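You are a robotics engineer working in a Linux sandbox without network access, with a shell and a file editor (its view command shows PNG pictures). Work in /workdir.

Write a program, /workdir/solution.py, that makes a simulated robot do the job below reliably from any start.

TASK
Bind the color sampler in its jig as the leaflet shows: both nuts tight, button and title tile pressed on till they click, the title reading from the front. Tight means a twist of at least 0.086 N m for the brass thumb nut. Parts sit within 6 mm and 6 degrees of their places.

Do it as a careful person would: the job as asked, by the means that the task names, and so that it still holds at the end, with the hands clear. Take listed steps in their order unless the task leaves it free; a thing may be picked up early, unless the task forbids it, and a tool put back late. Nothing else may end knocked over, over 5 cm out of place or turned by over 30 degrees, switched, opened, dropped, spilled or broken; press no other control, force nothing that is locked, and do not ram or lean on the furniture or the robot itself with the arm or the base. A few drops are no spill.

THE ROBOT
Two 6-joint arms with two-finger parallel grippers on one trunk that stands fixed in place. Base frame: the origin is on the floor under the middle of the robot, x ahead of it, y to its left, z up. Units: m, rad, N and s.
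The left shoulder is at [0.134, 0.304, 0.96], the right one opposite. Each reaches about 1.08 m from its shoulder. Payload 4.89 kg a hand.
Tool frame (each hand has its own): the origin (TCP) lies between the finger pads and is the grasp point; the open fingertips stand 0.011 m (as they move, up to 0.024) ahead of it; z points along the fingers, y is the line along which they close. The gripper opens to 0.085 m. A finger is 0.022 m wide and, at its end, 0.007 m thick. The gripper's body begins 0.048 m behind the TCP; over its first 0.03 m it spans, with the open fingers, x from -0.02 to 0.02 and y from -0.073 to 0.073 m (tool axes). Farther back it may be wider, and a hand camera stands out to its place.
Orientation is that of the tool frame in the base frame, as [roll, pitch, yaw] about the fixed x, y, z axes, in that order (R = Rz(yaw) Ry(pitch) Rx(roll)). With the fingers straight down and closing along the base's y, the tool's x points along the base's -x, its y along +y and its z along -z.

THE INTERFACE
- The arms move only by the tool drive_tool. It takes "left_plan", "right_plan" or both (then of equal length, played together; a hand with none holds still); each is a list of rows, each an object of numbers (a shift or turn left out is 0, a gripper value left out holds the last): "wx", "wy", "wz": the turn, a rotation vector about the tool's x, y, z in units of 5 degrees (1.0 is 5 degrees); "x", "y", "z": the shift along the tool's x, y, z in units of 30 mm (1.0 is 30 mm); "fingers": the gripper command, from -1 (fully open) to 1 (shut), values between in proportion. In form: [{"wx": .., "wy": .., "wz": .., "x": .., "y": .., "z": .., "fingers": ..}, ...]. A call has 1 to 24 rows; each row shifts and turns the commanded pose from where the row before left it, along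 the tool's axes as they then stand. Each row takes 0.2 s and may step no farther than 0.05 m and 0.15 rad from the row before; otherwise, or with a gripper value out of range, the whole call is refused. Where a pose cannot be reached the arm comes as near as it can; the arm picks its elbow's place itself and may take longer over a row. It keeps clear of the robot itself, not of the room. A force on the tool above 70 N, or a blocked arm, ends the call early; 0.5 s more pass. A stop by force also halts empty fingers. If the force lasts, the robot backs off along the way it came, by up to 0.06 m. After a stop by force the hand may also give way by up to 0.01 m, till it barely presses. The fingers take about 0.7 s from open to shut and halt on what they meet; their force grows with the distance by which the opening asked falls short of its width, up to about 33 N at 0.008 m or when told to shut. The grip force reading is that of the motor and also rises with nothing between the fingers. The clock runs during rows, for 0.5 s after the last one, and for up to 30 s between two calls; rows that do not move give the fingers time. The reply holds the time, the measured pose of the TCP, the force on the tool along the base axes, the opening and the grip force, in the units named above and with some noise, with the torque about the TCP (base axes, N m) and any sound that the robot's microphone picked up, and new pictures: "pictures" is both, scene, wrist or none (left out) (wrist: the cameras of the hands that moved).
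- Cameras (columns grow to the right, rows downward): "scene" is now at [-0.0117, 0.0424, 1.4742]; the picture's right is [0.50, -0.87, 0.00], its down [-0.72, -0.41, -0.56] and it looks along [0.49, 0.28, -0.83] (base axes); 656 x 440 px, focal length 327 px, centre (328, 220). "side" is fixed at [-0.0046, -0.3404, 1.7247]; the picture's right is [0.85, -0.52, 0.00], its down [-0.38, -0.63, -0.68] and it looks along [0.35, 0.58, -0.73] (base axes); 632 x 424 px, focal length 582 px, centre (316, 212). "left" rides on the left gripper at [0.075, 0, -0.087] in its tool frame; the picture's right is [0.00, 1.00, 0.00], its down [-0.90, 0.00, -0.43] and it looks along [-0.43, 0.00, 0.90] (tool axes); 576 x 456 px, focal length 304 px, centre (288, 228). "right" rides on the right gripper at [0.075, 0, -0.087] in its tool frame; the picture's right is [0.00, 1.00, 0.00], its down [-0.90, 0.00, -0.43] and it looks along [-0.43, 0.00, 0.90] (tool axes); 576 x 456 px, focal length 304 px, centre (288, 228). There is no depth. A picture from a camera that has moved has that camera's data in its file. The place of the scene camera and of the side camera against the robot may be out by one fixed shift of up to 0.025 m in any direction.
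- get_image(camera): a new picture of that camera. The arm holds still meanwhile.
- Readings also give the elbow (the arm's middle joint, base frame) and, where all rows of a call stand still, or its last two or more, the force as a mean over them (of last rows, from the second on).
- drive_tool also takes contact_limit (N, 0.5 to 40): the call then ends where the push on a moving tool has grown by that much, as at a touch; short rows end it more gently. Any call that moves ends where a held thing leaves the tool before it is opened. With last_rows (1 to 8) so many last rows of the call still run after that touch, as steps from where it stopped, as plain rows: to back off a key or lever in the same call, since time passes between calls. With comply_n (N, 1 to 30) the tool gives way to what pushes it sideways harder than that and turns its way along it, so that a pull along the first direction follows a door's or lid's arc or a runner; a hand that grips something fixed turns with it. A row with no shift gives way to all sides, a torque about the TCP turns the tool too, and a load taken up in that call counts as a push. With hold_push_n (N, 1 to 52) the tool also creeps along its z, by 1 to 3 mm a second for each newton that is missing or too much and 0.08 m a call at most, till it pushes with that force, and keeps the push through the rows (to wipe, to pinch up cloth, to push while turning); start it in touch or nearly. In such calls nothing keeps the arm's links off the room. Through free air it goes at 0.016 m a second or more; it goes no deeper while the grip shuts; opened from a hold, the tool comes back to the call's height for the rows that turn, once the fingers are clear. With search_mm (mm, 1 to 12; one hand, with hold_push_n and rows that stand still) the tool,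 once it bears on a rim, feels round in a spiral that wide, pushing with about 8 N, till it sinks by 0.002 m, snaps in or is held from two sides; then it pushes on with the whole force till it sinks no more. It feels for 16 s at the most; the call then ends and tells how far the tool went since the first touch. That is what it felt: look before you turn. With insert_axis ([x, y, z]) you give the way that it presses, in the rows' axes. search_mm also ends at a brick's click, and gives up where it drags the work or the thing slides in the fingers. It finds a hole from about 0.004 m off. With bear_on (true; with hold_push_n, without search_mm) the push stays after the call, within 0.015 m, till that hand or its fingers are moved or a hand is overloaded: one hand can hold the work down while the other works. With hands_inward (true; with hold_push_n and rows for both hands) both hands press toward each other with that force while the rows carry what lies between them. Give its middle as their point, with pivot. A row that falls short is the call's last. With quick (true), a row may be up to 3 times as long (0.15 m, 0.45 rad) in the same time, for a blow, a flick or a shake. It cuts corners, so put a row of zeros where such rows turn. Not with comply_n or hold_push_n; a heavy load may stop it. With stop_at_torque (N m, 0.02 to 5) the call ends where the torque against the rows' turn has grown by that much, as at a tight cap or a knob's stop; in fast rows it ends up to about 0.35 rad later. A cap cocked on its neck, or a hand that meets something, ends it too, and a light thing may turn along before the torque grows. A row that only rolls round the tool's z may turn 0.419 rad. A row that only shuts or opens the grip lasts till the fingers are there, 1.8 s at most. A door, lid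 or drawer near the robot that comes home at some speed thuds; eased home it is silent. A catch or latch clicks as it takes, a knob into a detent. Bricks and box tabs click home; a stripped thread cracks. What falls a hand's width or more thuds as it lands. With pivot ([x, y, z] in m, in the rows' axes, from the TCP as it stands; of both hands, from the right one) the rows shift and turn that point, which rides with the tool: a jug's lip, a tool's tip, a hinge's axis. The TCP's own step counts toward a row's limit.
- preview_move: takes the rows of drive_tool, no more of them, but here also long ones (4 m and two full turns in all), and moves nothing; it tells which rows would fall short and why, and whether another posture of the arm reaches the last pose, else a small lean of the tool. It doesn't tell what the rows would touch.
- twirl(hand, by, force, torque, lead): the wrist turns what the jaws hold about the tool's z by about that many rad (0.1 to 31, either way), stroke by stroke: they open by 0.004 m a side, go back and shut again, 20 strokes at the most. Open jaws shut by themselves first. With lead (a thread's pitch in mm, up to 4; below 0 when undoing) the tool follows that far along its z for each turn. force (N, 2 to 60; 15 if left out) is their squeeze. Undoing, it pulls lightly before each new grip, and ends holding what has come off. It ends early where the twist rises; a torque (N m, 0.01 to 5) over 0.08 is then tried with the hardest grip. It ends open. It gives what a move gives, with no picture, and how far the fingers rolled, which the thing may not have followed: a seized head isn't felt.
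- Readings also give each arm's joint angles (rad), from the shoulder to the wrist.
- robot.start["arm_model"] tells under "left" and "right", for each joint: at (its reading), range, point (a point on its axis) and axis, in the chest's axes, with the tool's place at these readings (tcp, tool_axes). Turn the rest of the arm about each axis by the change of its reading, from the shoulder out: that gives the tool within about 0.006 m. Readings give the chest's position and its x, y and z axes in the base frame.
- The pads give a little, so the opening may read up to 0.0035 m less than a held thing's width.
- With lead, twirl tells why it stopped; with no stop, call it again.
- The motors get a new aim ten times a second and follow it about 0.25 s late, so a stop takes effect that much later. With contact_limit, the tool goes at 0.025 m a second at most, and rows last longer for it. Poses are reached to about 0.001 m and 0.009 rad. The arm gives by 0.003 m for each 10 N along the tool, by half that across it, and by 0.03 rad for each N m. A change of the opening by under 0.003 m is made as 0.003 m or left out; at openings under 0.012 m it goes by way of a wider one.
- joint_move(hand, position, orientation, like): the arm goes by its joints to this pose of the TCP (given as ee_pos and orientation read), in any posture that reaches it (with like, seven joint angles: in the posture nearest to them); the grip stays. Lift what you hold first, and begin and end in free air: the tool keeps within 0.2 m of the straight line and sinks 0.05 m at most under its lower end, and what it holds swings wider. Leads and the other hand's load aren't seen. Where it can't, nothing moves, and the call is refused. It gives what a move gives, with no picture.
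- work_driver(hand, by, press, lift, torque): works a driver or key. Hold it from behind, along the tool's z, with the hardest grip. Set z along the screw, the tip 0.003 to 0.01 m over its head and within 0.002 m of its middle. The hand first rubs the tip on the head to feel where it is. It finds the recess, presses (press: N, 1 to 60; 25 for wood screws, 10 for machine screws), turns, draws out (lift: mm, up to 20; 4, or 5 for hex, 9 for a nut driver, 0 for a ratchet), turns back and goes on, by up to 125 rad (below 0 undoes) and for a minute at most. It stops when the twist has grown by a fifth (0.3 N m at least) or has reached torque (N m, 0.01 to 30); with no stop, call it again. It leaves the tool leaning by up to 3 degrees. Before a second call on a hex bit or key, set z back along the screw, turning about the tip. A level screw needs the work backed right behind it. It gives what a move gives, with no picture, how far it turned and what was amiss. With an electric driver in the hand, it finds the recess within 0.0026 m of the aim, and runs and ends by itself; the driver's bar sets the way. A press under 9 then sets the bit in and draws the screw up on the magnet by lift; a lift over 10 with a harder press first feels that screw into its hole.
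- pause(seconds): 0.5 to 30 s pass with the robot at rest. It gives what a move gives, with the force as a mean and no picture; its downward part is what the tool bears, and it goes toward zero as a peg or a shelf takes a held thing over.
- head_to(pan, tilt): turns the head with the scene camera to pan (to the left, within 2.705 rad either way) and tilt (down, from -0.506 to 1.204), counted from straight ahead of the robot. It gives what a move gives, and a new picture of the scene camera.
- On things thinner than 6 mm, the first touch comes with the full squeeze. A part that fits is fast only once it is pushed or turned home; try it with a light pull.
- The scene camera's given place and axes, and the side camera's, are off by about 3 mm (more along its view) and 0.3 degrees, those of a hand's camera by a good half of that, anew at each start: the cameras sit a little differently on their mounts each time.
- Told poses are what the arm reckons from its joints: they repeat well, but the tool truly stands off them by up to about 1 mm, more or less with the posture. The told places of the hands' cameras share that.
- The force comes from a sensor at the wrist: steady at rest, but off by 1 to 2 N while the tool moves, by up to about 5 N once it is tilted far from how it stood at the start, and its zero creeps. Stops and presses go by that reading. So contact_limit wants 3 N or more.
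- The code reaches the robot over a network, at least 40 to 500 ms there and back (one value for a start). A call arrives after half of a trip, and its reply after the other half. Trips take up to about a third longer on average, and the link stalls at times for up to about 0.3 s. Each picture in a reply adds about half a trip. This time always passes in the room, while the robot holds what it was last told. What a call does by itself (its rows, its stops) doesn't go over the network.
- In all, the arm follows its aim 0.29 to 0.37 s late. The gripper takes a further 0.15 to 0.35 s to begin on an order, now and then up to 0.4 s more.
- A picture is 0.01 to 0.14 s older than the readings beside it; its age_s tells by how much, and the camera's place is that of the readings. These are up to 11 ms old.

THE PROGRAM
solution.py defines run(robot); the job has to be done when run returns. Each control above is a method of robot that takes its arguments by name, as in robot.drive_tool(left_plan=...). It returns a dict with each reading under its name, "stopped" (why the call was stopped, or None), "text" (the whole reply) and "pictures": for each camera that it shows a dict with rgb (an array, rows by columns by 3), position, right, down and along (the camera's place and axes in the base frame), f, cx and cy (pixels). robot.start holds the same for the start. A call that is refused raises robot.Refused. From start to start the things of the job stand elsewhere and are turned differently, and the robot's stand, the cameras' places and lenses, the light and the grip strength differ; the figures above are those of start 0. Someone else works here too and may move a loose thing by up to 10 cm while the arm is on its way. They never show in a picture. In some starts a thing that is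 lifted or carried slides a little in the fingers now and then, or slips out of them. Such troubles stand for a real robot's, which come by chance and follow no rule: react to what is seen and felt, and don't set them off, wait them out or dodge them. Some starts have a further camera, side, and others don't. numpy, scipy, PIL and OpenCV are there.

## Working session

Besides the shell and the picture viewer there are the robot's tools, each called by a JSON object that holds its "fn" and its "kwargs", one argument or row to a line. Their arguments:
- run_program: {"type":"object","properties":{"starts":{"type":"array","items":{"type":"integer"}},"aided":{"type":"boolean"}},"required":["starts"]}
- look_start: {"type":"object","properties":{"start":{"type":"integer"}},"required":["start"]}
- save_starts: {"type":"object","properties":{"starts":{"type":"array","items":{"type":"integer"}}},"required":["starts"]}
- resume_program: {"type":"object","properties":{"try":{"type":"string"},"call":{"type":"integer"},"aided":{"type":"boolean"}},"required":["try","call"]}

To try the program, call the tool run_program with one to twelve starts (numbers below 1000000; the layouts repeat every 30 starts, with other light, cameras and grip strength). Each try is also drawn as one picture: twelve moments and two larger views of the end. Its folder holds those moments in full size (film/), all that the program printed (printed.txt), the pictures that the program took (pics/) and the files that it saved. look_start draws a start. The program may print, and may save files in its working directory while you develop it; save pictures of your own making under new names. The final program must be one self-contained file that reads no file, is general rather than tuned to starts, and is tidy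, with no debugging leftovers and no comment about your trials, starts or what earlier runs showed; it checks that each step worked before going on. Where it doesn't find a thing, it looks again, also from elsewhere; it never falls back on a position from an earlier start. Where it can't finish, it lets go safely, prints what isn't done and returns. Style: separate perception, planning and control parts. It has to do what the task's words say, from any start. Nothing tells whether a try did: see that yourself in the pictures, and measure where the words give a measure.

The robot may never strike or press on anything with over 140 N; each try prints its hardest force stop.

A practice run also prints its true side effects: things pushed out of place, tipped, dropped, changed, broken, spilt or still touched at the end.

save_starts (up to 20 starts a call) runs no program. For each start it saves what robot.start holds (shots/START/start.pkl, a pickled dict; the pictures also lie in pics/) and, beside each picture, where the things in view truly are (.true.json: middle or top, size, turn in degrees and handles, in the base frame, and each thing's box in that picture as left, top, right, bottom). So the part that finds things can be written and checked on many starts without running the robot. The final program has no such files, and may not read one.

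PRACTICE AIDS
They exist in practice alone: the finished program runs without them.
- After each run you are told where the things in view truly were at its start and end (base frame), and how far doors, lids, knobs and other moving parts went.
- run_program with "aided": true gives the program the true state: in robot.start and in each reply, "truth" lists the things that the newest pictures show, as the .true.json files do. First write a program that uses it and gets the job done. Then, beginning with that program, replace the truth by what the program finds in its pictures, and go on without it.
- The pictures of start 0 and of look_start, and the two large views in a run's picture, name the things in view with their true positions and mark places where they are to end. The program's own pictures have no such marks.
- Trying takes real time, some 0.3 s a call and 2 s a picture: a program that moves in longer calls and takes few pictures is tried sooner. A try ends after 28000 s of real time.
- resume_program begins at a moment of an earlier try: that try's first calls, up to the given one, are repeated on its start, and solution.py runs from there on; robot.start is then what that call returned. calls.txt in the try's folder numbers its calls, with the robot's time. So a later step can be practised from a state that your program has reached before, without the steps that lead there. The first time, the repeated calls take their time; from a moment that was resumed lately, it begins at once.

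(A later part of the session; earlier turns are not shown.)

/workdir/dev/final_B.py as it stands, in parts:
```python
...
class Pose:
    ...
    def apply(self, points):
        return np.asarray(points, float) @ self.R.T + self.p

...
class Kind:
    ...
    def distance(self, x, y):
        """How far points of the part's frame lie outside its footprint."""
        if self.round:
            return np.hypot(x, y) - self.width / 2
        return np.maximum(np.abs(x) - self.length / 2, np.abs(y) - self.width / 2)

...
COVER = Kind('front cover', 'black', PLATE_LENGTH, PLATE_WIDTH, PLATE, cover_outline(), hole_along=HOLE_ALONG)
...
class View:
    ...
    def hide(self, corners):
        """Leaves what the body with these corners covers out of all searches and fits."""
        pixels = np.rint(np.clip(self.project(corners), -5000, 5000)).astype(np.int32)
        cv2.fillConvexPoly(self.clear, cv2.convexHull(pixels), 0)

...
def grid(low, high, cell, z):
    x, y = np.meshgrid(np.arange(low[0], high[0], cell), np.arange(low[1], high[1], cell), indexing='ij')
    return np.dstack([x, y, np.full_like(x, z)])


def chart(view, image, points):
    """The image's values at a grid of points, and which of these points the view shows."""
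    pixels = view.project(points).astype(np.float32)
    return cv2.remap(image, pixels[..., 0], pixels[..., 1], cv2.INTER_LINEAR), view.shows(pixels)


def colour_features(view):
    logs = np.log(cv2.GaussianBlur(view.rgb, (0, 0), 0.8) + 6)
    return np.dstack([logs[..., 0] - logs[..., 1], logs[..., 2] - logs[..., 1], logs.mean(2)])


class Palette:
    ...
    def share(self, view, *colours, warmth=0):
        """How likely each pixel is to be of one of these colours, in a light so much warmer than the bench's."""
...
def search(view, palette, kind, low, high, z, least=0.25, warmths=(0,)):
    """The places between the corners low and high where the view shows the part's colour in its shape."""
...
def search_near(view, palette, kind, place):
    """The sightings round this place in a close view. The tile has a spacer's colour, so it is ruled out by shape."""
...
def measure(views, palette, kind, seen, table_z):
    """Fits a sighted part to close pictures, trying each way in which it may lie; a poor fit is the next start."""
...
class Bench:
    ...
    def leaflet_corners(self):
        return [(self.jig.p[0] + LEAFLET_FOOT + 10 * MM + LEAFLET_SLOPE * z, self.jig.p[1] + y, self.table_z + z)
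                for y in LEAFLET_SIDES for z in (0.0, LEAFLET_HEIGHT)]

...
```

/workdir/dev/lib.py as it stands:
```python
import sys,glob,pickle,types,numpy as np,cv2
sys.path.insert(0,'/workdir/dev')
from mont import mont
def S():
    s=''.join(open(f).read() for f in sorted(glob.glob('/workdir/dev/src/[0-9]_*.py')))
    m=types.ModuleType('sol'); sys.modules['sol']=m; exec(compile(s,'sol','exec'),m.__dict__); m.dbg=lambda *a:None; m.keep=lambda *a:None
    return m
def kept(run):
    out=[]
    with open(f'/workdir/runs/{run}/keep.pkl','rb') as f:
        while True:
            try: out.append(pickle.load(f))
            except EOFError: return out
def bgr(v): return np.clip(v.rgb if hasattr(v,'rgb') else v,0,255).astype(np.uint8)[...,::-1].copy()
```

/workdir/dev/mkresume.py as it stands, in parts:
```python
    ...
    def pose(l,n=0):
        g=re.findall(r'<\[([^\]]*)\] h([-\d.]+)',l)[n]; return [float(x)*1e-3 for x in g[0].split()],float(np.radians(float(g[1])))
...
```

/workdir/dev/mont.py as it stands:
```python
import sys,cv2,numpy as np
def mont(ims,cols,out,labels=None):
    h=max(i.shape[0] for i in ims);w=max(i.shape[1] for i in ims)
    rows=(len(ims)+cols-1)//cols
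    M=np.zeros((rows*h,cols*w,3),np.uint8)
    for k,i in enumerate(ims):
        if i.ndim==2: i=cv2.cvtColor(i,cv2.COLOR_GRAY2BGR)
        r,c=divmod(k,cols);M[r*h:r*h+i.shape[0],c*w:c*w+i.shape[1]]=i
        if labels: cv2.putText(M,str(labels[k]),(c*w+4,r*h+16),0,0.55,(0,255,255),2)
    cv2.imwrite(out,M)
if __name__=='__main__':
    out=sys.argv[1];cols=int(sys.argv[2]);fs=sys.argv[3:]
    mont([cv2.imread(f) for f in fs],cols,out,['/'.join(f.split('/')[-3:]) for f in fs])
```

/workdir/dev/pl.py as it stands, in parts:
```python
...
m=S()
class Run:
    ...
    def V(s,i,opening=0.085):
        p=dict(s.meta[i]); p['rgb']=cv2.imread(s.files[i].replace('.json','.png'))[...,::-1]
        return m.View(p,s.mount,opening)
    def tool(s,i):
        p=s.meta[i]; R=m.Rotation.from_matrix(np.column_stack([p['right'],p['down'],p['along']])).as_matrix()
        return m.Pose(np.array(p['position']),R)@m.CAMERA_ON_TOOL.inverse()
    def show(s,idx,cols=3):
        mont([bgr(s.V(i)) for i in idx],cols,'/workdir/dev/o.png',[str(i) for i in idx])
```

```bash
cd /workdir; cat dev/src/6_job.py
```

```text
# ======================================================================== control: the job

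MOST_TRIES = 8
PATIENCE = 3600.0  # after so many seconds, a step that fails is not tried again


class Setback(Exception):
    """A try went wrong; the step can be tried again."""


class Missing(Setback):
    """A part is nowhere to be seen."""


@dataclass
class Load:
    """The part in the fingers: its width between them, its pose in the tool's frame, and where the tool took it."""
    kind: Kind
    width: float
    held: Pose
    origin: Pose


class Binder:
    """Finds, takes and fits the parts, and checks each step."""

    def __init__(self, robot):
        self.hand = Hand(robot)
        self.bench = self.palette = self.cover = self.load = None
        self.overviews = []
        self.surveys_made = 0
        self.fitted = []
        self.vacancy = None  # a place on a rack that a leaf has been taken from
        self.trail = []  # where a part that has slipped may lie
        self.misses = []  # the tool's poses of the grips that have failed in this step

    # ---------------------------------------------------------------- moving

    def check_load(self):
        if self.load and ('left the tool' in self.hand.stopped or self.hand.opening < 0.75 * self.load.width):
            load, self.load = self.load, None
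            self.trail = self.bench.trail(load.kind, self.hand.pose @ load.held, load.origin)
            raise Setback(f'the {load.kind.name} slipped out of the fingers')

    def move(self, *goals, step=40 * MM, **options):
        arrived = self.hand.move(*goals, step=min(step, 25 * MM) if self.load else step, **options)
        self.check_load()
        if not arrived:
            raise Setback(f'the arm fell short ({self.hand.stopped or "out of reach"})')

    def ease(self, goal):
        """A short move among the parts, which any touch ends."""
        self.move(goal, step=4 * MM, contact_limit=8)

    def go(self, goal):
        if self.bench.forearm_room(goal) < 2 * MM:
            raise Setback('the wall leaves the arm no room')
        *way, above, _ = self.bench.route(self.hand.aim, goal)
        self.move(*way, above)
        if above.p[2] - goal.p[2] > 1 * MM:
            self.ease(goal)

    def rise(self):
        if self.hand.pose.p[2] < self.bench.travel_z - 3 * MM:
            self.move(self.hand.aim.at_height(self.bench.travel_z), step=12 * MM)

    def sink(self, depth, limit=3):
        free = self.hand.sink(depth, limit)
        self.check_load()
        return free

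    def touch(self, point, heading, height):
        """Comes down on a point with the fingertips shut, feeling its way from this height above it."""
        self.hand.set_opening(0.0)
        self.go(within_wrist(tool_pose(point + UP * (tip_reach(0.0) + height), heading)))
        if self.sink(height + 5 * MM):
            raise Setback('the fingertips met nothing')

    def release(self):
        width, self.load = self.load.width, None
        self.hand.set_opening(width + 12 * MM)

    # ---------------------------------------------------------------- finding

    def find_jig(self):
        """Finds the jig, feels its height, and measures its place together with the camera's seat."""
        hand = self.hand
        for y in SHOULDER_Y + np.array([0.03, 0.2, -0.15]):
            self.move(survey_pose(0.42, y))
            view = hand.look()
            self.palette = Palette(view, (0.28, y - 0.25), (0.6, y + 0.25))
            sightings = search(view, self.palette, JIG, (0.3, y - 0.25), (0.65, y + 0.25), TABLE_Z + 8 * MM, 0.55)
            if sightings:
                break
        else:
            raise Setback('the jig is not in sight')
        jig = sightings[0].pose.at_height(TABLE_Z + JIG_HEIGHT)
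        views = []
        for *place, quarters in ((0, -30, 118, 1), (20, 0, 118, 2), (-40, 0, 118, 0), (68, 0, 85, 0), (0, 0, 80, 0)):
            self.move(tool_pose(jig.apply(np.array(place) * MM), jig.heading + quarters * np.pi / 2))
            views.append(hand.look())
        hand.set_opening(20 * MM)
        self.ease(hand.aim.at_height(jig.p[2] + tip_reach(hand.opening) + 8 * MM))
        touched = not hand.sink(14 * MM, 4, 1 * MM)
        jig = jig.at_height(hand.pose.p[2] - tip_reach(hand.opening))
        self.move(hand.aim.shifted(UP * 60 * MM))
        hand.set_opening(FULL_OPENING)
        hand.mount, fit = calibrate(views, jig)
        jig = max(fit.pose, end_for_end(fit.pose), key=partial(post_evidence, views, self.palette))
        dbg('JIG', sightings[0].pose, sightings[0].score, 'mount', hand.mount * 1e3, fit, 'posts', post_evidence(views, self.palette, jig))  #DBG
        if not touched or fit.support < 0.6 or post_evidence(views, self.palette, jig) < 0.15:
            raise Setback('the jig could not be measured')
        self.bench = Bench(jig)

    def look_from(self, pose):
        """A picture from there, without the leaflet's drawings."""
        self.go(pose)
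        if self.hand.opening < 60 * MM:
            self.hand.set_opening(FULL_OPENING)
        view = self.hand.look()
        view.hide(self.bench.leaflet_corners())
        return view

    def survey(self):
        self.hand.set_opening(FULL_OPENING)
        self.overviews = [self.look_from(pose) for pose in self.bench.surveys(self.surveys_made)]
        self.surveys_made += 1

    def is_fitted(self, kind, part):
        return any(other is kind and np.linalg.norm(part.p - pose.p) < 4 * MM for other, pose in self.fitted)

    def sightings(self, kind):
        """The likely places of a part in the overviews, the surest and the nearest to the jig first."""
        bench, found = self.bench, []
        z = bench.table_z + kind.height + (RACK_HEIGHT if kind.plate else 0.0)
        for view in self.overviews:
            if kind is NUT:
                for side in (1, -1):
                    view.hide(bench.post_corners(side, 5 * MM))
            found += search(view, self.palette, kind, bench.low, bench.high, z)
        found.sort(key=lambda seen: 2 * np.linalg.norm(seen.pose.p - bench.jig.p) - seen.score)
        best = max((seen.score for seen in found), default=0.0)
        distinct = []
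        for seen in found:
            apart = all(np.linalg.norm(seen.pose.p - other.pose.p) > 15 * MM for other in distinct)
            if apart and seen.score > 0.5 * best:
                distinct.append(seen)
        dbg('sightings', kind.name, [(s.pose, round(s.score, 2)) for s in distinct])  #DBG
        return distinct[:7]

    def inspect(self, kind, part):
        """Measures a sighted part from close by. Gives its pose and the view from above, or None."""
        bench = self.bench
        if abs(wrap(part.heading - bench.jig.heading)) > np.pi / 2:
            part = end_for_end(part)
        for _ in range(3):
            first, second = bench.look_poses(kind, part)
            views = [self.look_from(first)]
            sightings = search_near(views[0], self.palette, kind, part.p)
            if not sightings and part.lean < LEVEL_ENOUGH:
                return None
            seen = sightings[0].pose if sightings else part
            views.append(self.look_from(second))
            fit = measure(views, self.palette, kind, seen, bench.table_z)
            known = recognised(views, self.palette, kind, fit)
            dbg('INSPECT', kind.name, round(sightings[0].score, 2) if sightings else 0, fit, known)  #DBG
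            found = fit.pose if known else seen
            if not (known and kind.long) and abs(wrap(found.heading - part.heading)) > np.pi / 2:
                found = found if known and kind is TILE else end_for_end(found)
            turned = kind.long and abs(wrap(found.heading - part.heading)) > 0.4
            if not turned and np.linalg.norm((found.p - part.p)[:2]) < 20 * MM:
                found = Pose.level(found.p, found.heading) if found.lean < LEVEL_ENOUGH else found
                return (found, views[0]) if known and not self.is_fitted(kind, found) else None
            part = found
        return None

    def locate(self, kind):
        """Looks for a part where one has just fallen, else over the whole bench."""
        for place in self.trail:
            found = self.inspect(kind, place)
            if found:
                self.trail = [found[0]]
                return found
        for round_ in range(3):
            if round_ or not self.overviews:
                self.survey()
            for sighting in self.sightings(kind):
                found = self.inspect(kind, sighting.pose)
                if found:
                    return found
        raise Missing(f'no {kind.name} was found')

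    def locate_fallen_nut(self):
        """Gives the pose of a nut that lies on its side and the view of it from above."""
        for sighting in self.sightings(NUT):
            place = sighting.pose.p
            view = self.look_from(self.bench.look_pose(sighting.pose, along=-CAMERA_ON_TOOL.p[0]))
            axis_z = self.bench.floor(place) + NUT.width / 2
            found = search(view, self.palette, FALLEN_NUT, place - 20 * MM, place + 20 * MM, axis_z, 0.7)
            dbg('FALLEN', [(s.pose, round(s.score, 2)) for s in found])  #DBG
            if found and not self.bench.on_a_post(found[0].pose):
                return found[0].pose.shifted(UP * NUT.width / 2), view
        raise Missing('no nut was found')

    def seen_at(self, kind, place):
        """The pose of the part that stands at or near this place, or None."""
        views = [self.look_from(pose) for pose in self.bench.look_poses(kind, place)]
        tilt = 0.03 if kind.plate else 0.0
        guesses = [place.shifted(UP * rise * MM) for rise in (0, 3, 6)]
        fit = best_fit(views, kind, guesses, [2 * MM, 2 * MM, 3 * MM, tilt, tilt, 0.03], (4, 3, 2, 1.5))
        # A spacer or a nut has the colour of what lies under it, so only its edges tell that it is there.
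        known = recognised(views, self.palette, kind, fit, 0.0 if kind in (SPACER, NUT) else 0.08)
        known &= uppermost(views[0], self.palette, kind, fit.pose)
        dbg('SEEN', kind.name, fit, known, 'off', (fit.pose.p - place.p) * 1e3)  #DBG
        off = fit.pose.p - place.p
        return fit.pose if known and np.linalg.norm(off[:2]) < 4 * MM and off[2] > -2.5 * MM else None

    def on_posts(self, kind, seat):
        """The pose of a plate that lies on its seat or hangs on the posts above it, or None."""
        placed = self.seen_at(kind, seat)
        if placed is None:
            views = [self.look_from(pose) for pose in self.bench.look_poses(kind, seat)]
            fit = measure(views, self.palette, kind, seat, self.bench.table_z)
            dbg('SEEN high', kind.name, fit, recognised(views, self.palette, kind, fit), self.bench.threaded(kind, fit.pose))  #DBG
            known = recognised(views, self.palette, kind, fit) and uppermost(views[0], self.palette, kind, fit.pose)
            if known and fit.pose.p[2] > seat.p[2] - 2.5 * MM:
                placed, self.trail = fit.pose, [fit.pose]
        return placed if placed and self.bench.threaded(kind, placed) else None

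    # ---------------------------------------------------------------- taking

    def close_on(self, kind, grip):
        """Goes down round the part and shuts the fingers in stages, as their tips reach farther while closing."""
        hand, narrow = self.hand, grip.width + 4 * MM
        growth = tip_reach(narrow) - tip_reach(grip.opening)
        if not hand.sink(hand.pose.p[2] - grip.pose.p[2], 4) and growth > 1 * MM:
            hand.move(hand.aim.shifted(UP * growth))
        if grip.opening - narrow > 3 * MM:
            hand.set_opening(narrow)
        if hand.pose.p[2] - grip.pose.p[2] > 1.2 * MM:
            hand.sink(hand.pose.p[2] - grip.pose.p[2], 4, 0.8 * MM)
        for squeeze in (0.5 * MM, 8 * MM):
            hand.set_opening(grip.width - squeeze)
        if abs(hand.opening - grip.width) > 2 * MM + 0.05 * grip.width:
            hand.set_opening(grip.opening)
            raise Setback(f'the fingers missed the {kind.name}')
        hand.set_opening(0.0)

    def take(self, kind, part, grip):
        """Comes down on a measured part, makes sure that it is still there, and grips it."""
        hand = self.hand
        self.misses.append(grip.pose)
        hand.set_opening(grip.opening)
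        top = part.apply(kind.corners())[:, 2].max()
        self.go(grip.pose.at_height(top + tip_reach(grip.opening) + 8 * MM))
        fit = fit_outline([hand.look()], kind.outline, part, [2 * MM, 2 * MM, 0.3 * MM, 0, 0, 0.02 * (not kind.round)],
                          (4, 2, 1.5))
        shift = (fit.pose.p - part.p) * [1, 1, 0]
        dbg('HOVER', fit, shift * 1e3)  #DBG
        if fit.support < 0.5 or np.linalg.norm(shift) > 3 * MM:
            self.misses.pop()
            raise Setback(f'the {kind.name} is no longer where it was')
        hand.settle(np.zeros(3), grip.pose.p + shift, 1 * MM)
        self.close_on(kind, grip)
        held = hand.pose.inverse() @ fit.pose
        heading = 0.0 if kind.round else np.pi / 2 * round(held.heading / (np.pi / 2))
        squared = tool_pose([held.p[0], 0.0, held.p[2]], heading, held.split()[1])
        self.load, self.misses, self.trail = Load(kind, grip.width, squared, hand.pose), [], []
        dbg('HELD', held, squared)  #DBG
        for view in self.overviews:
            view.hide(part.apply(kind.corners() * 1.1))

    def planner(self, kind, part, view):
        return GripPlanner(self.bench, kind, part, partial(clutter, view, self.palette), self.misses)

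    def draw(self, kind, part):
        """Draws a leaf with the fingertips to where it lies flat or has room; tells about where it then lies."""
        press, place = self.bench.slide(part)
        self.touch(press.p, press.heading, part.apply(kind.corners())[:, 2].max() - press.p[2] + 6 * MM)
        self.hand.drag((place.p - part.p) * [1, 1, 0], 6)
        self.rise()
        return place

    def lay_down(self, place):
        """Sets the held plate down at a rack, where it comes to lie flat."""
        self.rise()
        self.go(set_down_pose(self.load.held, place.shifted(UP * 25 * MM)))
        self.sink(25 * MM + RACK_HEIGHT)
        self.release()
        self.rise()

    def reachable(self, kind, grips):
        """The first of the grips that the arm can reach with a little to spare."""
        for grip in grips:
            beyond = grip.pose.shifted(np.array([-3, 0, -3]) * MM)
            if self.bench.forearm_room(grip.pose) > 5 * MM and self.hand.reaches(beyond):
                return grip
        raise Setback(f'the {kind.name} is out of reach')

    def pick_plate(self, kind):
        """Takes a plate with a plain grip. One that leans or is hemmed in is first laid down better."""
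        laid_down = False
        for steep in (0.32, 0.37, 0.28, 0.37, 0.32):
            part, view = self.locate(kind)
            planner = self.planner(kind, part, view)
            grip = self.reachable(kind, [planner.across()] if laid_down and not leans(part) else planner.plate_grips())
            if kind.long and (abs(roll_of(part)) > steep or grip.cost > 7 and self.bench.beside_jig(part)):
                place, laid_down = self.draw(kind, part), False
            elif grip.plain:
                self.take(kind, part, grip)
                if kind.long and self.vacancy is None and self.bench.racked(part):
                    self.vacancy = part
                return
            else:
                place, laid_down = self.vacancy or (self.bench.slide(part)[1] if leans(part) else part), True
                self.take(kind, part, grip)
                self.lay_down(place)
            self.trail = [place, part]
        raise Setback(f'the {kind.name} could not be laid flat')

    def pick_small(self, kind):
        """Takes a small part with the most upright grip that the arm can reach."""
        part, view = self.locate(kind)
        grips = map(self.planner(kind, part, view).small_grip, (0.0, MOST_PITCH / 2, MOST_PITCH))
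        self.take(kind, part, self.reachable(kind, grips))

    def pick(self, kind):
        (self.pick_plate if kind.plate else self.pick_small)(kind)
        self.rise()

    def tip_over(self, kind, part, grip):
        """Takes a nut and lets it go on free ground, with the hand pitched so far that it falls a quarter turn."""
        hand = self.hand
        if not self.overviews:
            self.survey()
        place = self.bench.free_place(lambda ground: sum(clutter(v, self.palette, ground) for v in self.overviews))
        self.misses.append(grip.pose)
        hand.set_opening(grip.opening)
        self.go(grip.pose.shifted(UP * 20 * MM))
        hand.settle(np.zeros(3), grip.pose.p, 1 * MM)
        self.close_on(kind, grip)
        load = Load(kind, grip.width, hand.pose.inverse() @ part, hand.pose)
        if not hand.move(hand.aim.shifted(UP * 15 * MM), step=4 * MM, contact_limit=8):
            hand.set_opening(grip.opening)
            raise Setback('the nut does not lift freely')
        self.load = load
        self.rise()
        self.go(pitched(place.shifted(UP * 20 * MM), RIGHTING_PITCH, NUT.width))
        self.sink(25 * MM)
        self.release()
        self.rise()
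        self.trail, self.misses = [Pose.level(place.p, place.heading)], []

    def pick_nut(self):
        """Takes a nut; where none is found standing, one that lies on its side is stood up first."""
        try:
            self.pick(NUT)
        except Missing:
            part, view = self.locate_fallen_nut()
            grip = self.planner(FALLEN_NUT, part, view).small_grip(0.0)
            self.tip_over(FALLEN_NUT, part, self.reachable(FALLEN_NUT, [grip]))
            self.pick(NUT)

    def watch_load(self):
        """Measures the part in the fingers anew; tells how far it had moved."""
        load = self.load
        fit = measure_held(self.hand.look(holding=True), load.kind, load.held)
        dbg('WATCH', fit)  #DBG
        if fit.support < 0.45:
            raise Setback(f'the {load.kind.name} cannot be made out in the fingers')
        moved = np.linalg.norm(fit.pose.apply(load.kind.corners()) - load.held.apply(load.kind.corners()), axis=1).max()
        load.held = fit.pose
        return moved

    def underside(self, along=0.0):
        """The point of the held part's underside that is to meet its place, in the tool's frame."""
        return self.load.held.apply([along, 0, -self.load.kind.height])

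    def height_over(self, z, along=0.0):
        return self.hand.pose.apply(self.underside(along))[2] - z

    def hover(self, goal, along=0.0):
        """Brings the held part to the goal, looking at how it sits in the fingers before and after."""
        load, hand = self.load, self.hand

        def tool():
            return goal @ load.held.inverse()

        if np.linalg.norm((hand.pose.p - tool().p)[:2]) > 10 * MM:
            self.go(tool().at_height(max(self.bench.travel_z, tool().p[2] + 8 * MM)))
        else:
            self.move(hand.aim.at_height(tool().p[2] + 5 * MM), step=8 * MM)
        self.watch_load()
        for _ in range(3):
            self.ease(tool())
            hand.settle(self.underside(along), goal.apply([along, 0, -load.kind.height]))
            self.check_load()
            if self.watch_load() < 0.6 * MM:
                return

    def lower(self, z, beyond, limit, along=0.0):
        """Lowers the held part below z, by beyond at most, circling where it catches; tells whether it got there."""
        for radius in (0.8, 1.2, 1.6, 1.0, None):
            self.sink(self.height_over(z - beyond, along), limit)
            dbg('GAP', self.height_over(z, along) * 1e3)  #DBG
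            if radius and self.height_over(z, along) > 0:
                self.hand.circle(radius * MM, 3)
                self.check_load()
                self.watch_load()
            else:
                return self.height_over(z, along) <= 0

    def put_back(self):
        """Sets the part in the fingers down where it was taken."""
        self.rise()
        self.go(self.load.origin.shifted(UP * 15 * MM))
        self.sink(15 * MM, 4)
        self.release()

    # ---------------------------------------------------------------- fitting

    def thread(self, seat):
        """Lowers the held plate over the posts to its seat and lets it go."""
        kind, tips, floor = self.load.kind, self.bench.post_tip(0)[2], seat.p[2] - PLATE
        along = kind.hole_along
        for _ in range(3):
            self.hover(seat.at_height(tips + PLATE + 3 * MM), along)
            if self.lower(tips - 3.5 * MM, 1.5 * MM, 3, along):
                self.lower(floor + GRIP_DEPTH + 1.5 * MM, 1.2 * MM, 4 if kind.long else 6, along)
            if self.height_over(floor, along) < GRIP_DEPTH + 4 * MM:
                self.sink(self.height_over(floor, along) - 0.8 * MM)
                dbg('FLOOR', self.height_over(floor, along) * 1e3)  #DBG
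                self.release()
                self.rise()
                return
        raise Setback(f'the {kind.name} did not go over the posts')

    def tamp(self, kind, part):
        """Works a plate that hangs on the posts down them; to and fro, its holes pass over the posts' middles."""
        self.touch(part.apply([kind.hole_along, 0, 0]), part.heading + np.pi / 2, 6 * MM)
        for direction in self.bench.jig.R.T[:2]:
            self.hand.scrub(direction * 2.5 * MM, 5)
        self.rise()

    def stack(self, kind, level, tries):
        seat = self.bench.seat(kind, level)

        def proud(part):
            return part.apply([kind.hole_along, 0, 0])[2] - seat.p[2]

        placed = self.on_posts(kind, seat) if tries else None
        if not placed:
            self.pick(kind)
            self.thread(seat)
            placed = self.on_posts(kind, seat)
        if placed and proud(placed) > 2 * MM:
            self.tamp(kind, placed)
            placed = self.on_posts(kind, seat)
        if not placed or proud(placed) > 2.3 * MM:
            raise Setback(f'the {kind.name} is not down on the stack')
        if kind.long:
            self.cover, self.bench.top_leaf_z = placed, seat.p[2]
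        self.fitted.append((kind, placed))

    def nut_seat(self, side):
        return Pose.level(self.bench.post_tip(side), self.bench.jig.heading).at_height(self.cover.p[2] + NUT.height)

    def start_nut(self, side):
        """Sets the held nut on the post's tip."""
        tip = self.bench.post_tip(side)[2]
        for _ in range(3):
            self.hover(self.nut_seat(side).at_height(tip + NUT.height + 3 * MM))
            if self.lower(tip - 3 * MM, 3 * MM, 3):
                self.release()
                return
        raise Setback('the nut did not go on the post')

    def tighten(self, side):
        """Turns the nut on the post until the twist has risen; tells whether it did."""
        hand, seat = self.hand, self.nut_seat(side)
        grip = tool_pose(seat.p + UP * (tip_reach(NUT.width) - 5 * MM), seat.heading)
        for _ in range(5):
            hand.set_opening(NUT.width + 12 * MM)
            if np.linalg.norm(hand.pose.p - grip.p) > 15 * MM:
                self.go(grip.shifted(UP * 15 * MM))
            self.ease(grip)
            hand.settle(np.zeros(3), grip.p, 0.4 * MM)
            tight = hand.twirl(TIGHT_TORQUE)
            if tight:
                break
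        hand.set_opening(NUT.width + 12 * MM)
        self.rise()
        return tight

    def retighten(self, side, tries):
        if not self.tighten(side):
            raise Setback('the nut does not get tight')

    def take_off(self, seat):
        """Lays a nut that only spins on its side, facing so that it is then stood up the other way."""
        tips = tool_pose(seat.p - UP * 6 * MM, seat.heading)
        self.tip_over(NUT, seat, Grip(pitched(tips, -MOST_PITCH, NUT.width), NUT.width, NUT.width + 12 * MM))

    def screw_on(self, side, tries):
        seat = self.nut_seat(side)
        if not (tries and self.seen_at(NUT, seat)):
            self.pick_nut()
            self.start_nut(side)
        tight = self.tighten(side)
        placed = self.seen_at(NUT, seat)
        if placed and not tight:
            self.take_off(seat)
            raise Setback('the nut does not take the thread this way up')
        if placed is None or placed.p[2] - seat.p[2] > 3.5 * MM:
            raise Setback('the nut is not down on the cover')
        self.fitted.append((NUT, placed))

    def press(self):
        """Pushes harder and harder until the click is heard."""
        for force in (6, 12, 18, 24, 30, 36):
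            if self.hand.clicked:
                break
            self.hand.push(force)
        return self.hand.clicked

    def set_on(self, seat):
        """Lowers the held trim onto its catch, presses it if the hand stands upright, and lets it go."""
        bottom = seat.p[2] - self.load.kind.height
        for _ in range(3):
            self.hover(seat.shifted(UP * (STUD_HEIGHT + 3 * MM)))
            if self.lower(bottom + 3 * MM, 3 * MM, 4):
                if self.hand.pose.lean < LEVEL_ENOUGH:
                    self.press()
                self.release()
                self.rise()
                return
        raise Setback(f'the {self.load.kind.name} did not find its catch')

    def press_on(self, kind, along, tries):
        hand = self.hand
        hand.clicked &= tries > 0
        self.cover = self.seen_at(COVER, self.cover) or self.cover
        seat = Pose.level(self.cover.apply([along, 0, TRIM_RISE + kind.height]), self.cover.heading)
        if seat.R[0, 1] > 0:
            seat = end_for_end(seat)
        placed = self.seen_at(kind, seat) if tries else None
        if not hand.clicked and (not placed or tries % 2 == 0):
            self.pick(kind)
            self.set_on(seat)
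            placed = self.seen_at(kind, seat)
        if placed and not hand.clicked:
            self.touch(placed.p, self.cover.heading, 8 * MM)
            if not self.press():
                hand.circle(1 * MM, 8)
                self.press()
            self.rise()
            placed = self.seen_at(kind, seat)
        if not (placed and hand.clicked):
            raise Setback(f'the {kind.name} has not clicked into its place')
        self.fitted.append((kind, placed))

    # ---------------------------------------------------------------- the whole job

    def steps(self):
        yield 'find the jig', lambda tries: self.find_jig()
        for level, kind in enumerate(STACK):
            yield f'stack the {kind.name}', partial(self.stack, kind, level)
        for side, name in ((1, 'first'), (-1, 'second')):
            yield f'screw on the {name} nut', partial(self.screw_on, side)
        yield 'make sure of the first nut', partial(self.retighten, 1)
        yield 'press on the button', partial(self.press_on, BUTTON, STUD_ALONG)
        yield 'press on the title tile', partial(self.press_on, TILE, 0.0)

    def recover(self):
        """Empties the hand and lifts it; whatever was seen before may have moved."""
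        self.overviews = []
        try:
            if self.load:
                self.put_back()
        except Setback as setback:
            print(f'While putting a part back: {setback}.')
        if self.load:
            self.sink(0.1, 4)
            self.release()
        if self.hand.opening < 5 * MM:
            self.hand.set_opening(20 * MM)
        self.hand.move(self.hand.aim.at_height(max(self.hand.pose.p[2], TABLE_Z + 0.1)), step=12 * MM)

    def attempt(self, name, step):
        self.trail, self.misses = [], []
        for tries in range(MOST_TRIES):
            if tries and self.hand.time > PATIENCE:
                break
            dbg('=====', name, tries)  #DBG
            try:
                step(tries)
                return True
            except Setback as setback:
                print(f'Trying to {name}: {setback}.')
                dbg('SETBACK', name, setback, 't', self.hand.time)  #DBG
                self.recover()
        return False

    def withdraw(self):
        if self.bench:
            self.hand.move(*self.bench.route(self.hand.aim, self.bench.surveys(0)[0]))


def run(robot):
    binder = Binder(robot)
    steps = list(binder.steps())
    steps = globals().get('ONLY', lambda b, s: s)(binder, steps)  #DBG
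    while steps and binder.attempt(*steps[0]):
        steps.pop(0)
    binder.withdraw()
    print('Not done: ' + '; '.join(name for name, _ in steps) if steps else 'The sampler is bound.')
```

```bash
cd /workdir/dev; cat > ta.py <<'EOF'
from pl import *
r=Run('036_start199'); b=r.bench
print('cast',r.pal.cast)
for i in (83,89,94,109):
    vs=[r.V(i),r.V(i+1)]
    for v in vs: v.hide(b.leaflet_corners())
    p=r.tool(i).p*[1,1,0]+[0,0,b.racked_z]
    s=m.search_near(vs[0],r.pal,m.COVER,p)
    fit=m.measure(vs,r.pal,m.COVER,s[0].pose,b.table_z)
    f=m.colour_features(vs[0])-r.pal.cast
    top=m.grid((-.078,-.027),(.078,.027),.001,0.0)
    val,shown=m.chart(vs[0],f.astype(np.float32),fit.pose.apply(top))
    ring=m.grid((-.1,-.05),(.1,.05),.001,0.0); d=m.COVER.distance(ring[...,0],ring[...,1])
    val2,shown2=m.chart(vs[0],f.astype(np.float32),fit.pose.apply(ring))
    o=val2[shown2&(d>.005)&(d<.014)]
    print(i,fit.pose,'in',np.percentile(val[shown],[15,50,85],axis=0).round(2).T.tolist(),'out',np.percentile(o,[15,50,85],axis=0).round(2).T.tolist())
    print('   ',{c:round(float(m.chart(vs[0],r.pal.share(vs[0],c),fit.pose.apply(top))[0][shown].mean()),2) for c in ('black','shade','table','blue')})
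r.show([7,83,84,87,109,110])
EOF
python3 ta.py
```

```text
cast [ 0.035  -0.0871  0.0613]
83 <[544.76 130.09 757.39] h90.01 lean[-0.24  0.04]> in [[-0.2, -0.17, -0.14], [-0.01, 0.04, 0.06], [3.78, 3.94, 4.07]] out [[-0.29, -0.23, 0.12], [-0.24, 0.15, 0.18], [4.03, 4.59, 4.73]]
    {'black': 0.23, 'shade': 0.1, 'table': 0.59, 'blue': 0.0}
89 <[544.54 130.18 757.22] h90.03 lean[-0.29  0.14]> in [[-0.2, -0.17, -0.14], [-0.01, 0.04, 0.06], [3.66, 3.82, 3.96]] out [[-0.29, -0.24, 0.12], [-0.24, 0.14, 0.18], [3.91, 4.48, 4.62]]
    {'black': 0.31, 'shade': 0.1, 'table': 0.51, 'blue': 0.0}
94 <[544.58 130.18 757.14] h89.98 lean[-0.22 -0.04]> in [[-0.2, -0.17, -0.14], [-0.01, 0.04, 0.06], [3.61, 3.77, 3.91]] out [[-0.29, -0.24, 0.12], [-0.24, 0.15, 0.18], [3.84, 4.43, 4.57]]
    {'black': 0.34, 'shade': 0.1, 'table': 0.47, 'blue': 0.0}
109 <[544.55 129.96 757.16] h90.00 lean[-0.35 -0.05]> in [[-0.2, -0.17, -0.14], [-0.01, 0.04, 0.06], [3.74, 3.89, 4.01]] out [[-0.29, -0.24, 0.12], [-0.24, 0.14, 0.18], [3.95, 4.55, 4.68]]
    {'black': 0.26, 'shade': 0.1, 'table': 0.55, 'blue': 0.0}
```

View /workdir/dev/o.png

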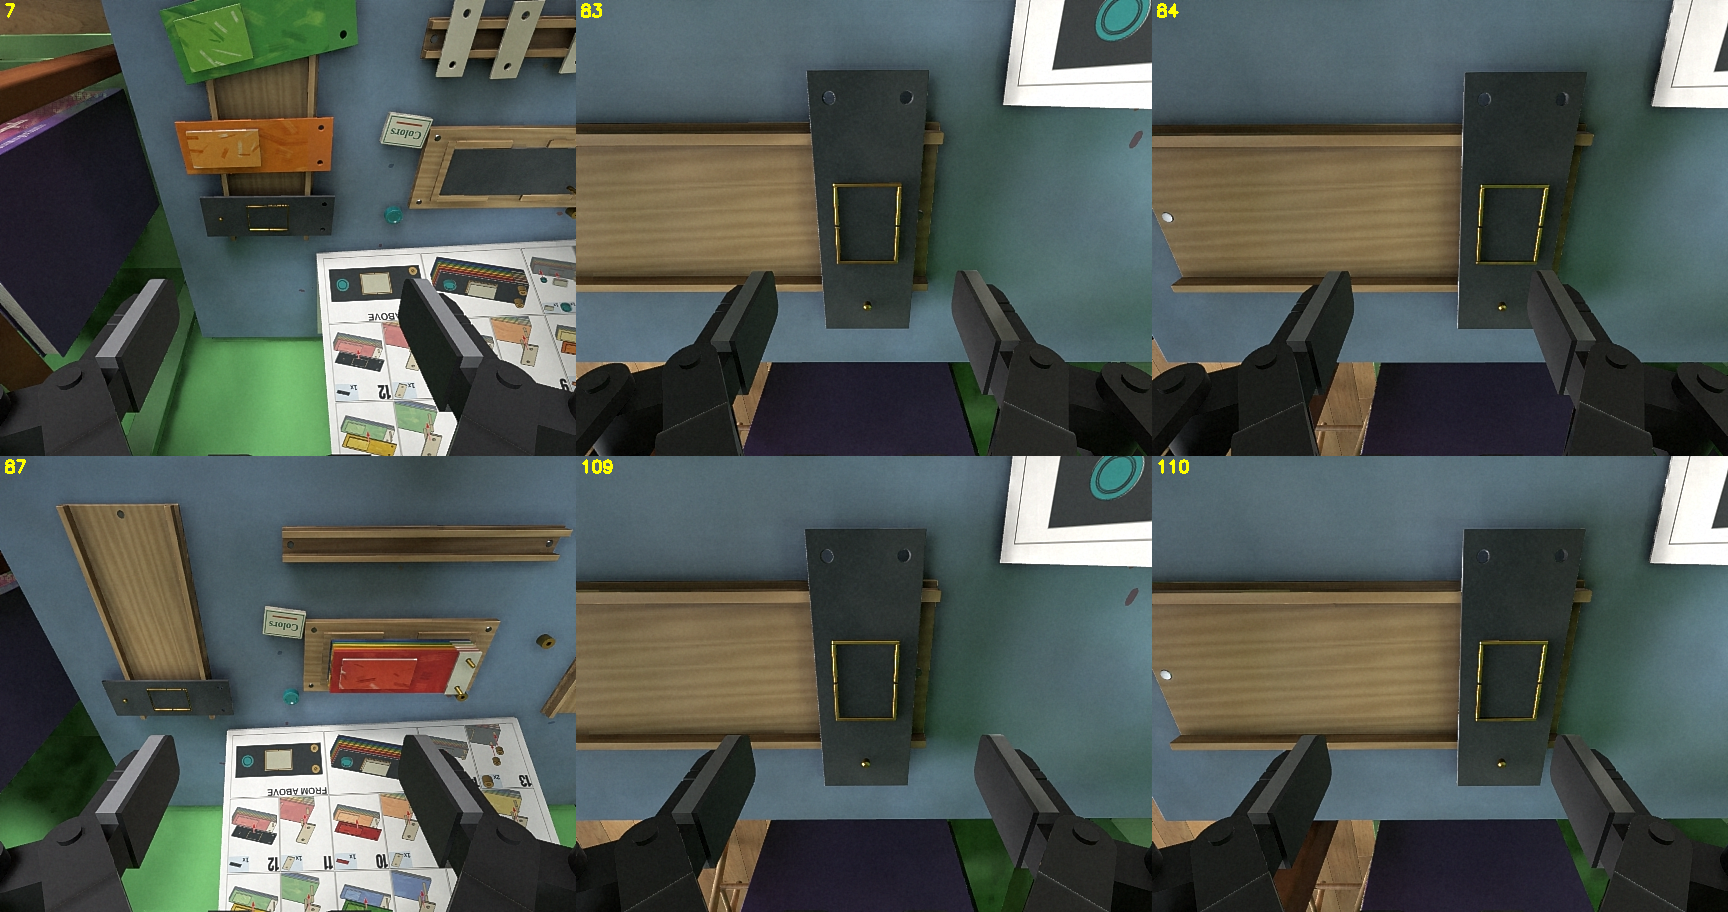

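```bash
cd /workdir/dev; ls ../runs | awk -F_ '{print $1}' | sort | uniq -c | tail -12; nproc; cat lib.py | head -60; ls ../runs/036_start199; grep -n "def surveys" -A16 src/4_plan.py; grep -n "def look_pose" -A22 src/4_plan.py
```

```text
      4 025
      6 026
     10 027
      5 028
      1 029
      1 030
      1 031
      1 032
     12 033
      6 034
     12 035
     12 036
2
import sys,glob,pickle,types,numpy as np,cv2
sys.path.insert(0,'/workdir/dev')
from mont import mont
def S():
    s=''.join(open(f).read() for f in sorted(glob.glob('/workdir/dev/src/[0-9]_*.py')))
    m=types.ModuleType('sol'); sys.modules['sol']=m; exec(compile(s,'sol','exec'),m.__dict__); m.dbg=lambda *a:None; m.keep=lambda *a:None
    return m
def kept(run):
    out=[]
    with open(f'/workdir/runs/{run}/keep.pkl','rb') as f:
        while True:
            try: out.append(pickle.load(f))
            except EOFError: return out
def bgr(v): return np.clip(v.rgb if hasattr(v,'rgb') else v,0,255).astype(np.uint8)[...,::-1].copy()
calls.txt
film
film.png
pics
printed.txt
solution.py
108:    def surveys(self, round_):
109-        """Places from which the whole bench is seen; they differ from one round to the next."""
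110-        x, y = self.jig.p[:2]
111-        if round_ % 2 == 0:
112-            return [survey_pose(x - 0.07, y + side) for side in (0.0, -0.26, 0.26)]
113-        return [survey_pose(x - 0.11, y + side) for side in (0.32, 0.13, -0.13, -0.32)]
114-
115-    def racked(self, part):
116-        """Tells whether a plate lies level at the height of the racks, away from the jig."""
117-        return (part.lean < LEVEL_ENOUGH and abs(part.p[2] - self.racked_z) < 2.5 * MM
118-                and self.floor(part.p) == self.table_z)
119-
120-    def beside_jig(self, part):
121-        """Tells whether a leaf lies too far in for its end to stand clear of the jig."""
122-        return abs(part.p[1] - self.jig.p[1]) < DRAWN_CLEAR - 10 * MM
123-
124-    def threaded(self, kind, part):
163:    def look_pose(self, part, along=0.0, across=0.0):
164-        """Over a point of the part, or as near to that as leaves the hand room."""
165-        x, y, _ = Pose.level(part.p, part.heading).apply([along, across, 0])
166-        pose = within_wrist(tool_pose([max(x, NEAREST_LOOK_X), y, self.travel_z], part.heading))
167-        for _ in range(20):
168-            if self.clearance(pose, FULL_OPENING) > 8 * MM:
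169-                break
170-            inward = (self.jig.p - [0.15, 0, 0] - pose.p) * [1, 1, 0]
171-            pose = within_wrist(pose.shifted(inward / np.linalg.norm(inward) * 8 * MM))
172-        return pose
173-
174:    def look_poses(self, kind, part):
175-        """Two views that together give the depth: one from straight over the part or its holes, one from aside."""
176-        if kind.long:
177-            aside = np.sign(part.R[:2, 1] @ (self.jig.p - [0.05, 0, 0] - part.p)[:2])
178-            return [self.look_pose(part), self.look_pose(part, across=aside * 40 * MM)]
179-        return [self.look_pose(part, along=-60 * MM), self.look_pose(part)]
180-
181-    def route(self, start, goal):
182-        """Up, across along a lane well short of the leaflet, and down."""
183-        lane = self.jig.p[0] + 50 * MM
184-        first, last = (pose.at_height(max(pose.p[2], self.travel_z)) for pose in (start, goal))
185-        way = [first]
186-        if np.linalg.norm((first.p - last.p)[:2]) > 70 * MM or abs(wound(first) - wound(last)) > 0.5:
187-            way += [within_wrist(pose.shifted([lane - pose.p[0], 0, 0])) for pose in (first, last) if pose.p[0] > lane]
188-        return way + [last, goal]
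189-
190-    def trail(self, kind, last, origin):
191-        """The places where a part may have fallen that was missed at last, on its way from origin."""
192-        back = (origin.p - last.p) * [1, 1, 0]
193-        length = np.linalg.norm(back) + 1e-9
194-        points = [last.p + back * min(way / length, 1.0) for way in (10 * MM, 60 * MM)]
195-        return [Pose.level(p, last.heading).at_height(self.floor(p) + kind.height + 5 * MM) for p in points]
196-
```

```bash
cd /workdir/dev; cat > ta.py <<'EOF'
from pl import *
import os
runs=sorted(d for d in os.listdir('../runs') if d[:3] in ('033','034','035','036'))[int(sys.argv[1])::2]
W=(0,1,-1)
for name in runs:
    try: r=Run(name)
    except Exception as e: print(name,'skip',e); continue
    b=r.bench
    over=[r.V(i) for i in (6,7,8)]
    for v in over: v.hide(b.leaflet_corners())
    res={}
    for w in ((0,),W):
        f=[s for v in over for s in m.search(v,r.pal,m.COVER,b.low,b.high,b.racked_z,.12,w)]
        f=[s for s in f if np.linalg.norm((s.pose.p-b.jig.p)[:2])>.05]
        f.sort(key=lambda s:-s.score); res[w]=f
    if not res[W]: print(name,'nothing'); continue
    # the true cover: a sighting over which a close pair is recognised by its edges
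    got=None
    for s in res[W][:4]:
        idx=[i for i in range(9,len(r.meta)-1) if np.linalg.norm((r.tool(i).p-s.pose.p)[:2])<.03 and .8<r.tool(i).p[2]<.9 and r.t[i]>300]
        if not idx: continue
        i=idx[0]; vs=[r.V(i),r.V(i+1)]
        for v in vs: v.hide(b.leaflet_corners())
        near=[m.search(vs[0],r.pal,m.COVER,s.pose.p-.035,s.pose.p+.035,s.pose.p[2],.05,w) for w in ((0,),W)]
        if not near[1]: continue
        fit=m.measure(vs,r.pal,m.COVER,near[1][0].pose,b.table_z)
        if fit.support>.6: got=(s,vs,near,fit); break
    if not got: print(name,'no close pair'); continue
    s,vs,near,fit=got
    top=m.grid((-.078,-.027),(.078,.027),.001,0.0)
    cm=[]
    for w in ((0,),W):
        sh,shown=m.chart(vs[0],np.max([r.pal.share(vs[0],'black',warmth=k) for k in w],axis=0),fit.pose.apply(top)); cm.append(sh[shown].mean())
    line=f'{name} sup {fit.support:.2f} cm {cm[0]:.2f}>{cm[1]:.2f} near {near[0][0].score if near[0] else 0:.2f}>{near[1][0].score:.2f} over'
    for w in ((0,),W):
        true=[x.score for x in res[w] if np.linalg.norm((x.pose.p-fit.pose.p)[:2])<.03]
        false=[x.score for x in res[w] if np.linalg.norm((x.pose.p-fit.pose.p)[:2])>=.03]
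        line+=f' | {max(true,default=0):.2f} f{max(false,default=0):.2f}/{sum(x>.25 for x in false)}'
    print(line,flush=True)
EOF
(python3 ta.py 0 > /tmp/a0.txt 2>&1 & python3 ta.py 1 > /tmp/a1.txt 2>&1; wait); sort /tmp/a0.txt /tmp/a1.txt
```

```text
033_start151 sup 0.78 cm 0.50>0.66 near 0.48>0.53 over | 0.74 f0.00/0 | 0.74 f0.18/0
033_start155 sup 0.82 cm 0.82>0.87 near 0.74>0.74 over | 0.77 f0.00/0 | 0.77 f0.25/1
033_start156 no close pair
033_start157 sup 0.86 cm 0.84>0.86 near 0.77>0.77 over | 0.82 f0.14/0 | 0.82 f0.44/2
033_start160 sup 0.82 cm 0.78>0.83 near 0.72>0.72 over | 0.79 f0.13/0 | 0.79 f0.37/3
033_start162 sup 0.79 cm 0.52>0.76 near 0.47>0.66 over | 0.65 f0.00/0 | 0.65 f0.21/0
033_start164 sup 0.87 cm 0.78>0.83 near 0.73>0.73 over | 0.81 f0.00/0 | 0.81 f0.26/1
033_start166 sup 0.76 cm 0.77>0.82 near 0.72>0.72 over | 0.73 f0.30/1 | 0.76 f0.40/6
033_start167 sup 0.71 cm 0.53>0.66 near 0.47>0.47 over | 0.37 f0.00/0 | 0.37 f0.32/1
033_start170 sup 0.81 cm 0.83>0.86 near 0.76>0.76 over | 0.77 f0.00/0 | 0.77 f0.30/2
033_start177 sup 0.76 cm 0.68>0.85 near 0.65>0.69 over | 0.72 f0.00/0 | 0.72 f0.27/1
033_start178 sup 0.77 cm 0.63>0.73 near 0.58>0.58 over | 0.75 f0.00/0 | 0.75 f0.25/0
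034_start102 no close pair
034_start12 no close pair
034_start19 no close pair
034_start2 no close pair
034_start24 no close pair
034_start42 no close pair
035_start180 sup 0.73 cm 0.78>0.83 near 0.72>0.72 over | 0.72 f0.00/0 | 0.72 f0.23/0
035_start185 sup 0.85 cm 0.85>0.87 near 0.77>0.77 over | 0.75 f0.00/0 | 0.75 f0.31/3
035_start186 sup 0.86 cm 0.64>0.81 near 0.60>0.65 over | 0.64 f0.00/0 | 0.64 f0.17/0
035_start190 sup 0.74 cm 0.79>0.86 near 0.71>0.71 over | 0.76 f0.00/0 | 0.76 f0.32/1
035_start192 sup 0.76 cm 0.60>0.71 near 0.55>0.55 over | 0.68 f0.12/0 | 0.68 f0.36/1
035_start194 sup 0.77 cm 0.77>0.84 near 0.75>0.75 over | 0.74 f0.26/1 | 0.74 f0.34/4
035_start196 sup 0.80 cm 0.71>0.80 near 0.64>0.64 over | 0.75 f0.00/0 | 0.75 f0.31/3
035_start197 sup 0.74 cm 0.66>0.75 near 0.61>0.61 over | 0.74 f0.22/0 | 0.74 f0.36/2
035_start201 sup 0.84 cm 0.80>0.82 near 0.73>0.73 over | 0.76 f0.21/0 | 0.76 f0.39/4
035_start203 sup 0.77 cm 0.72>0.80 near 0.67>0.67 over | 0.76 f0.00/0 | 0.76 f0.22/0
035_start207 sup 0.84 cm 0.72>0.80 near 0.68>0.68 over | 0.81 f0.24/0 | 0.81 f0.54/1
035_start208 sup 0.87 cm 0.82>0.86 near 0.74>0.74 over | 0.72 f0.21/0 | 0.72 f0.44/5
036_start181 sup 0.72 cm 0.47>0.69 near 0.44>0.58 over | 0.59 f0.00/0 | 0.59 f0.18/0
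036_start182 sup 0.72 cm 0.57>0.71 near 0.54>0.59 over | 0.69 f0.00/0 | 0.69 f0.19/0
036_start184 sup 0.76 cm 0.80>0.84 near 0.73>0.73 over | 0.73 f0.00/0 | 0.73 f0.23/0
036_start187 sup 0.77 cm 0.78>0.85 near 0.71>0.71 over | 0.76 f0.00/0 | 0.76 f0.36/3
036_start189 sup 0.81 cm 0.80>0.83 near 0.73>0.73 over | 0.78 f0.00/0 | 0.78 f0.27/2
036_start199 sup 0.81 cm 0.23>0.84 near 0.21>0.78 over | 0.53 f0.00/0 | 0.76 f0.18/0
036_start200 sup 0.77 cm 0.61>0.68 near 0.57>0.57 over | 0.79 f0.00/0 | 0.79 f0.16/0
036_start202 sup 0.85 cm 0.78>0.84 near 0.72>0.72 over | 0.79 f0.00/0 | 0.79 f0.23/0
036_start204 sup 0.82 cm 0.84>0.88 near 0.80>0.80 over | 0.81 f0.00/0 | 0.81 f0.23/0
036_start205 sup 0.79 cm 0.57>0.81 near 0.52>0.68 over | 0.78 f0.00/0 | 0.78 f0.29/2
036_start206 sup 0.75 cm 0.76>0.84 near 0.68>0.68 over | 0.78 f0.16/0 | 0.78 f0.45/4
036_start209 sup 0.82 cm 0.75>0.77 near 0.72>0.72 over | 0.70 f0.12/0 | 0.70 f0.22/0
```

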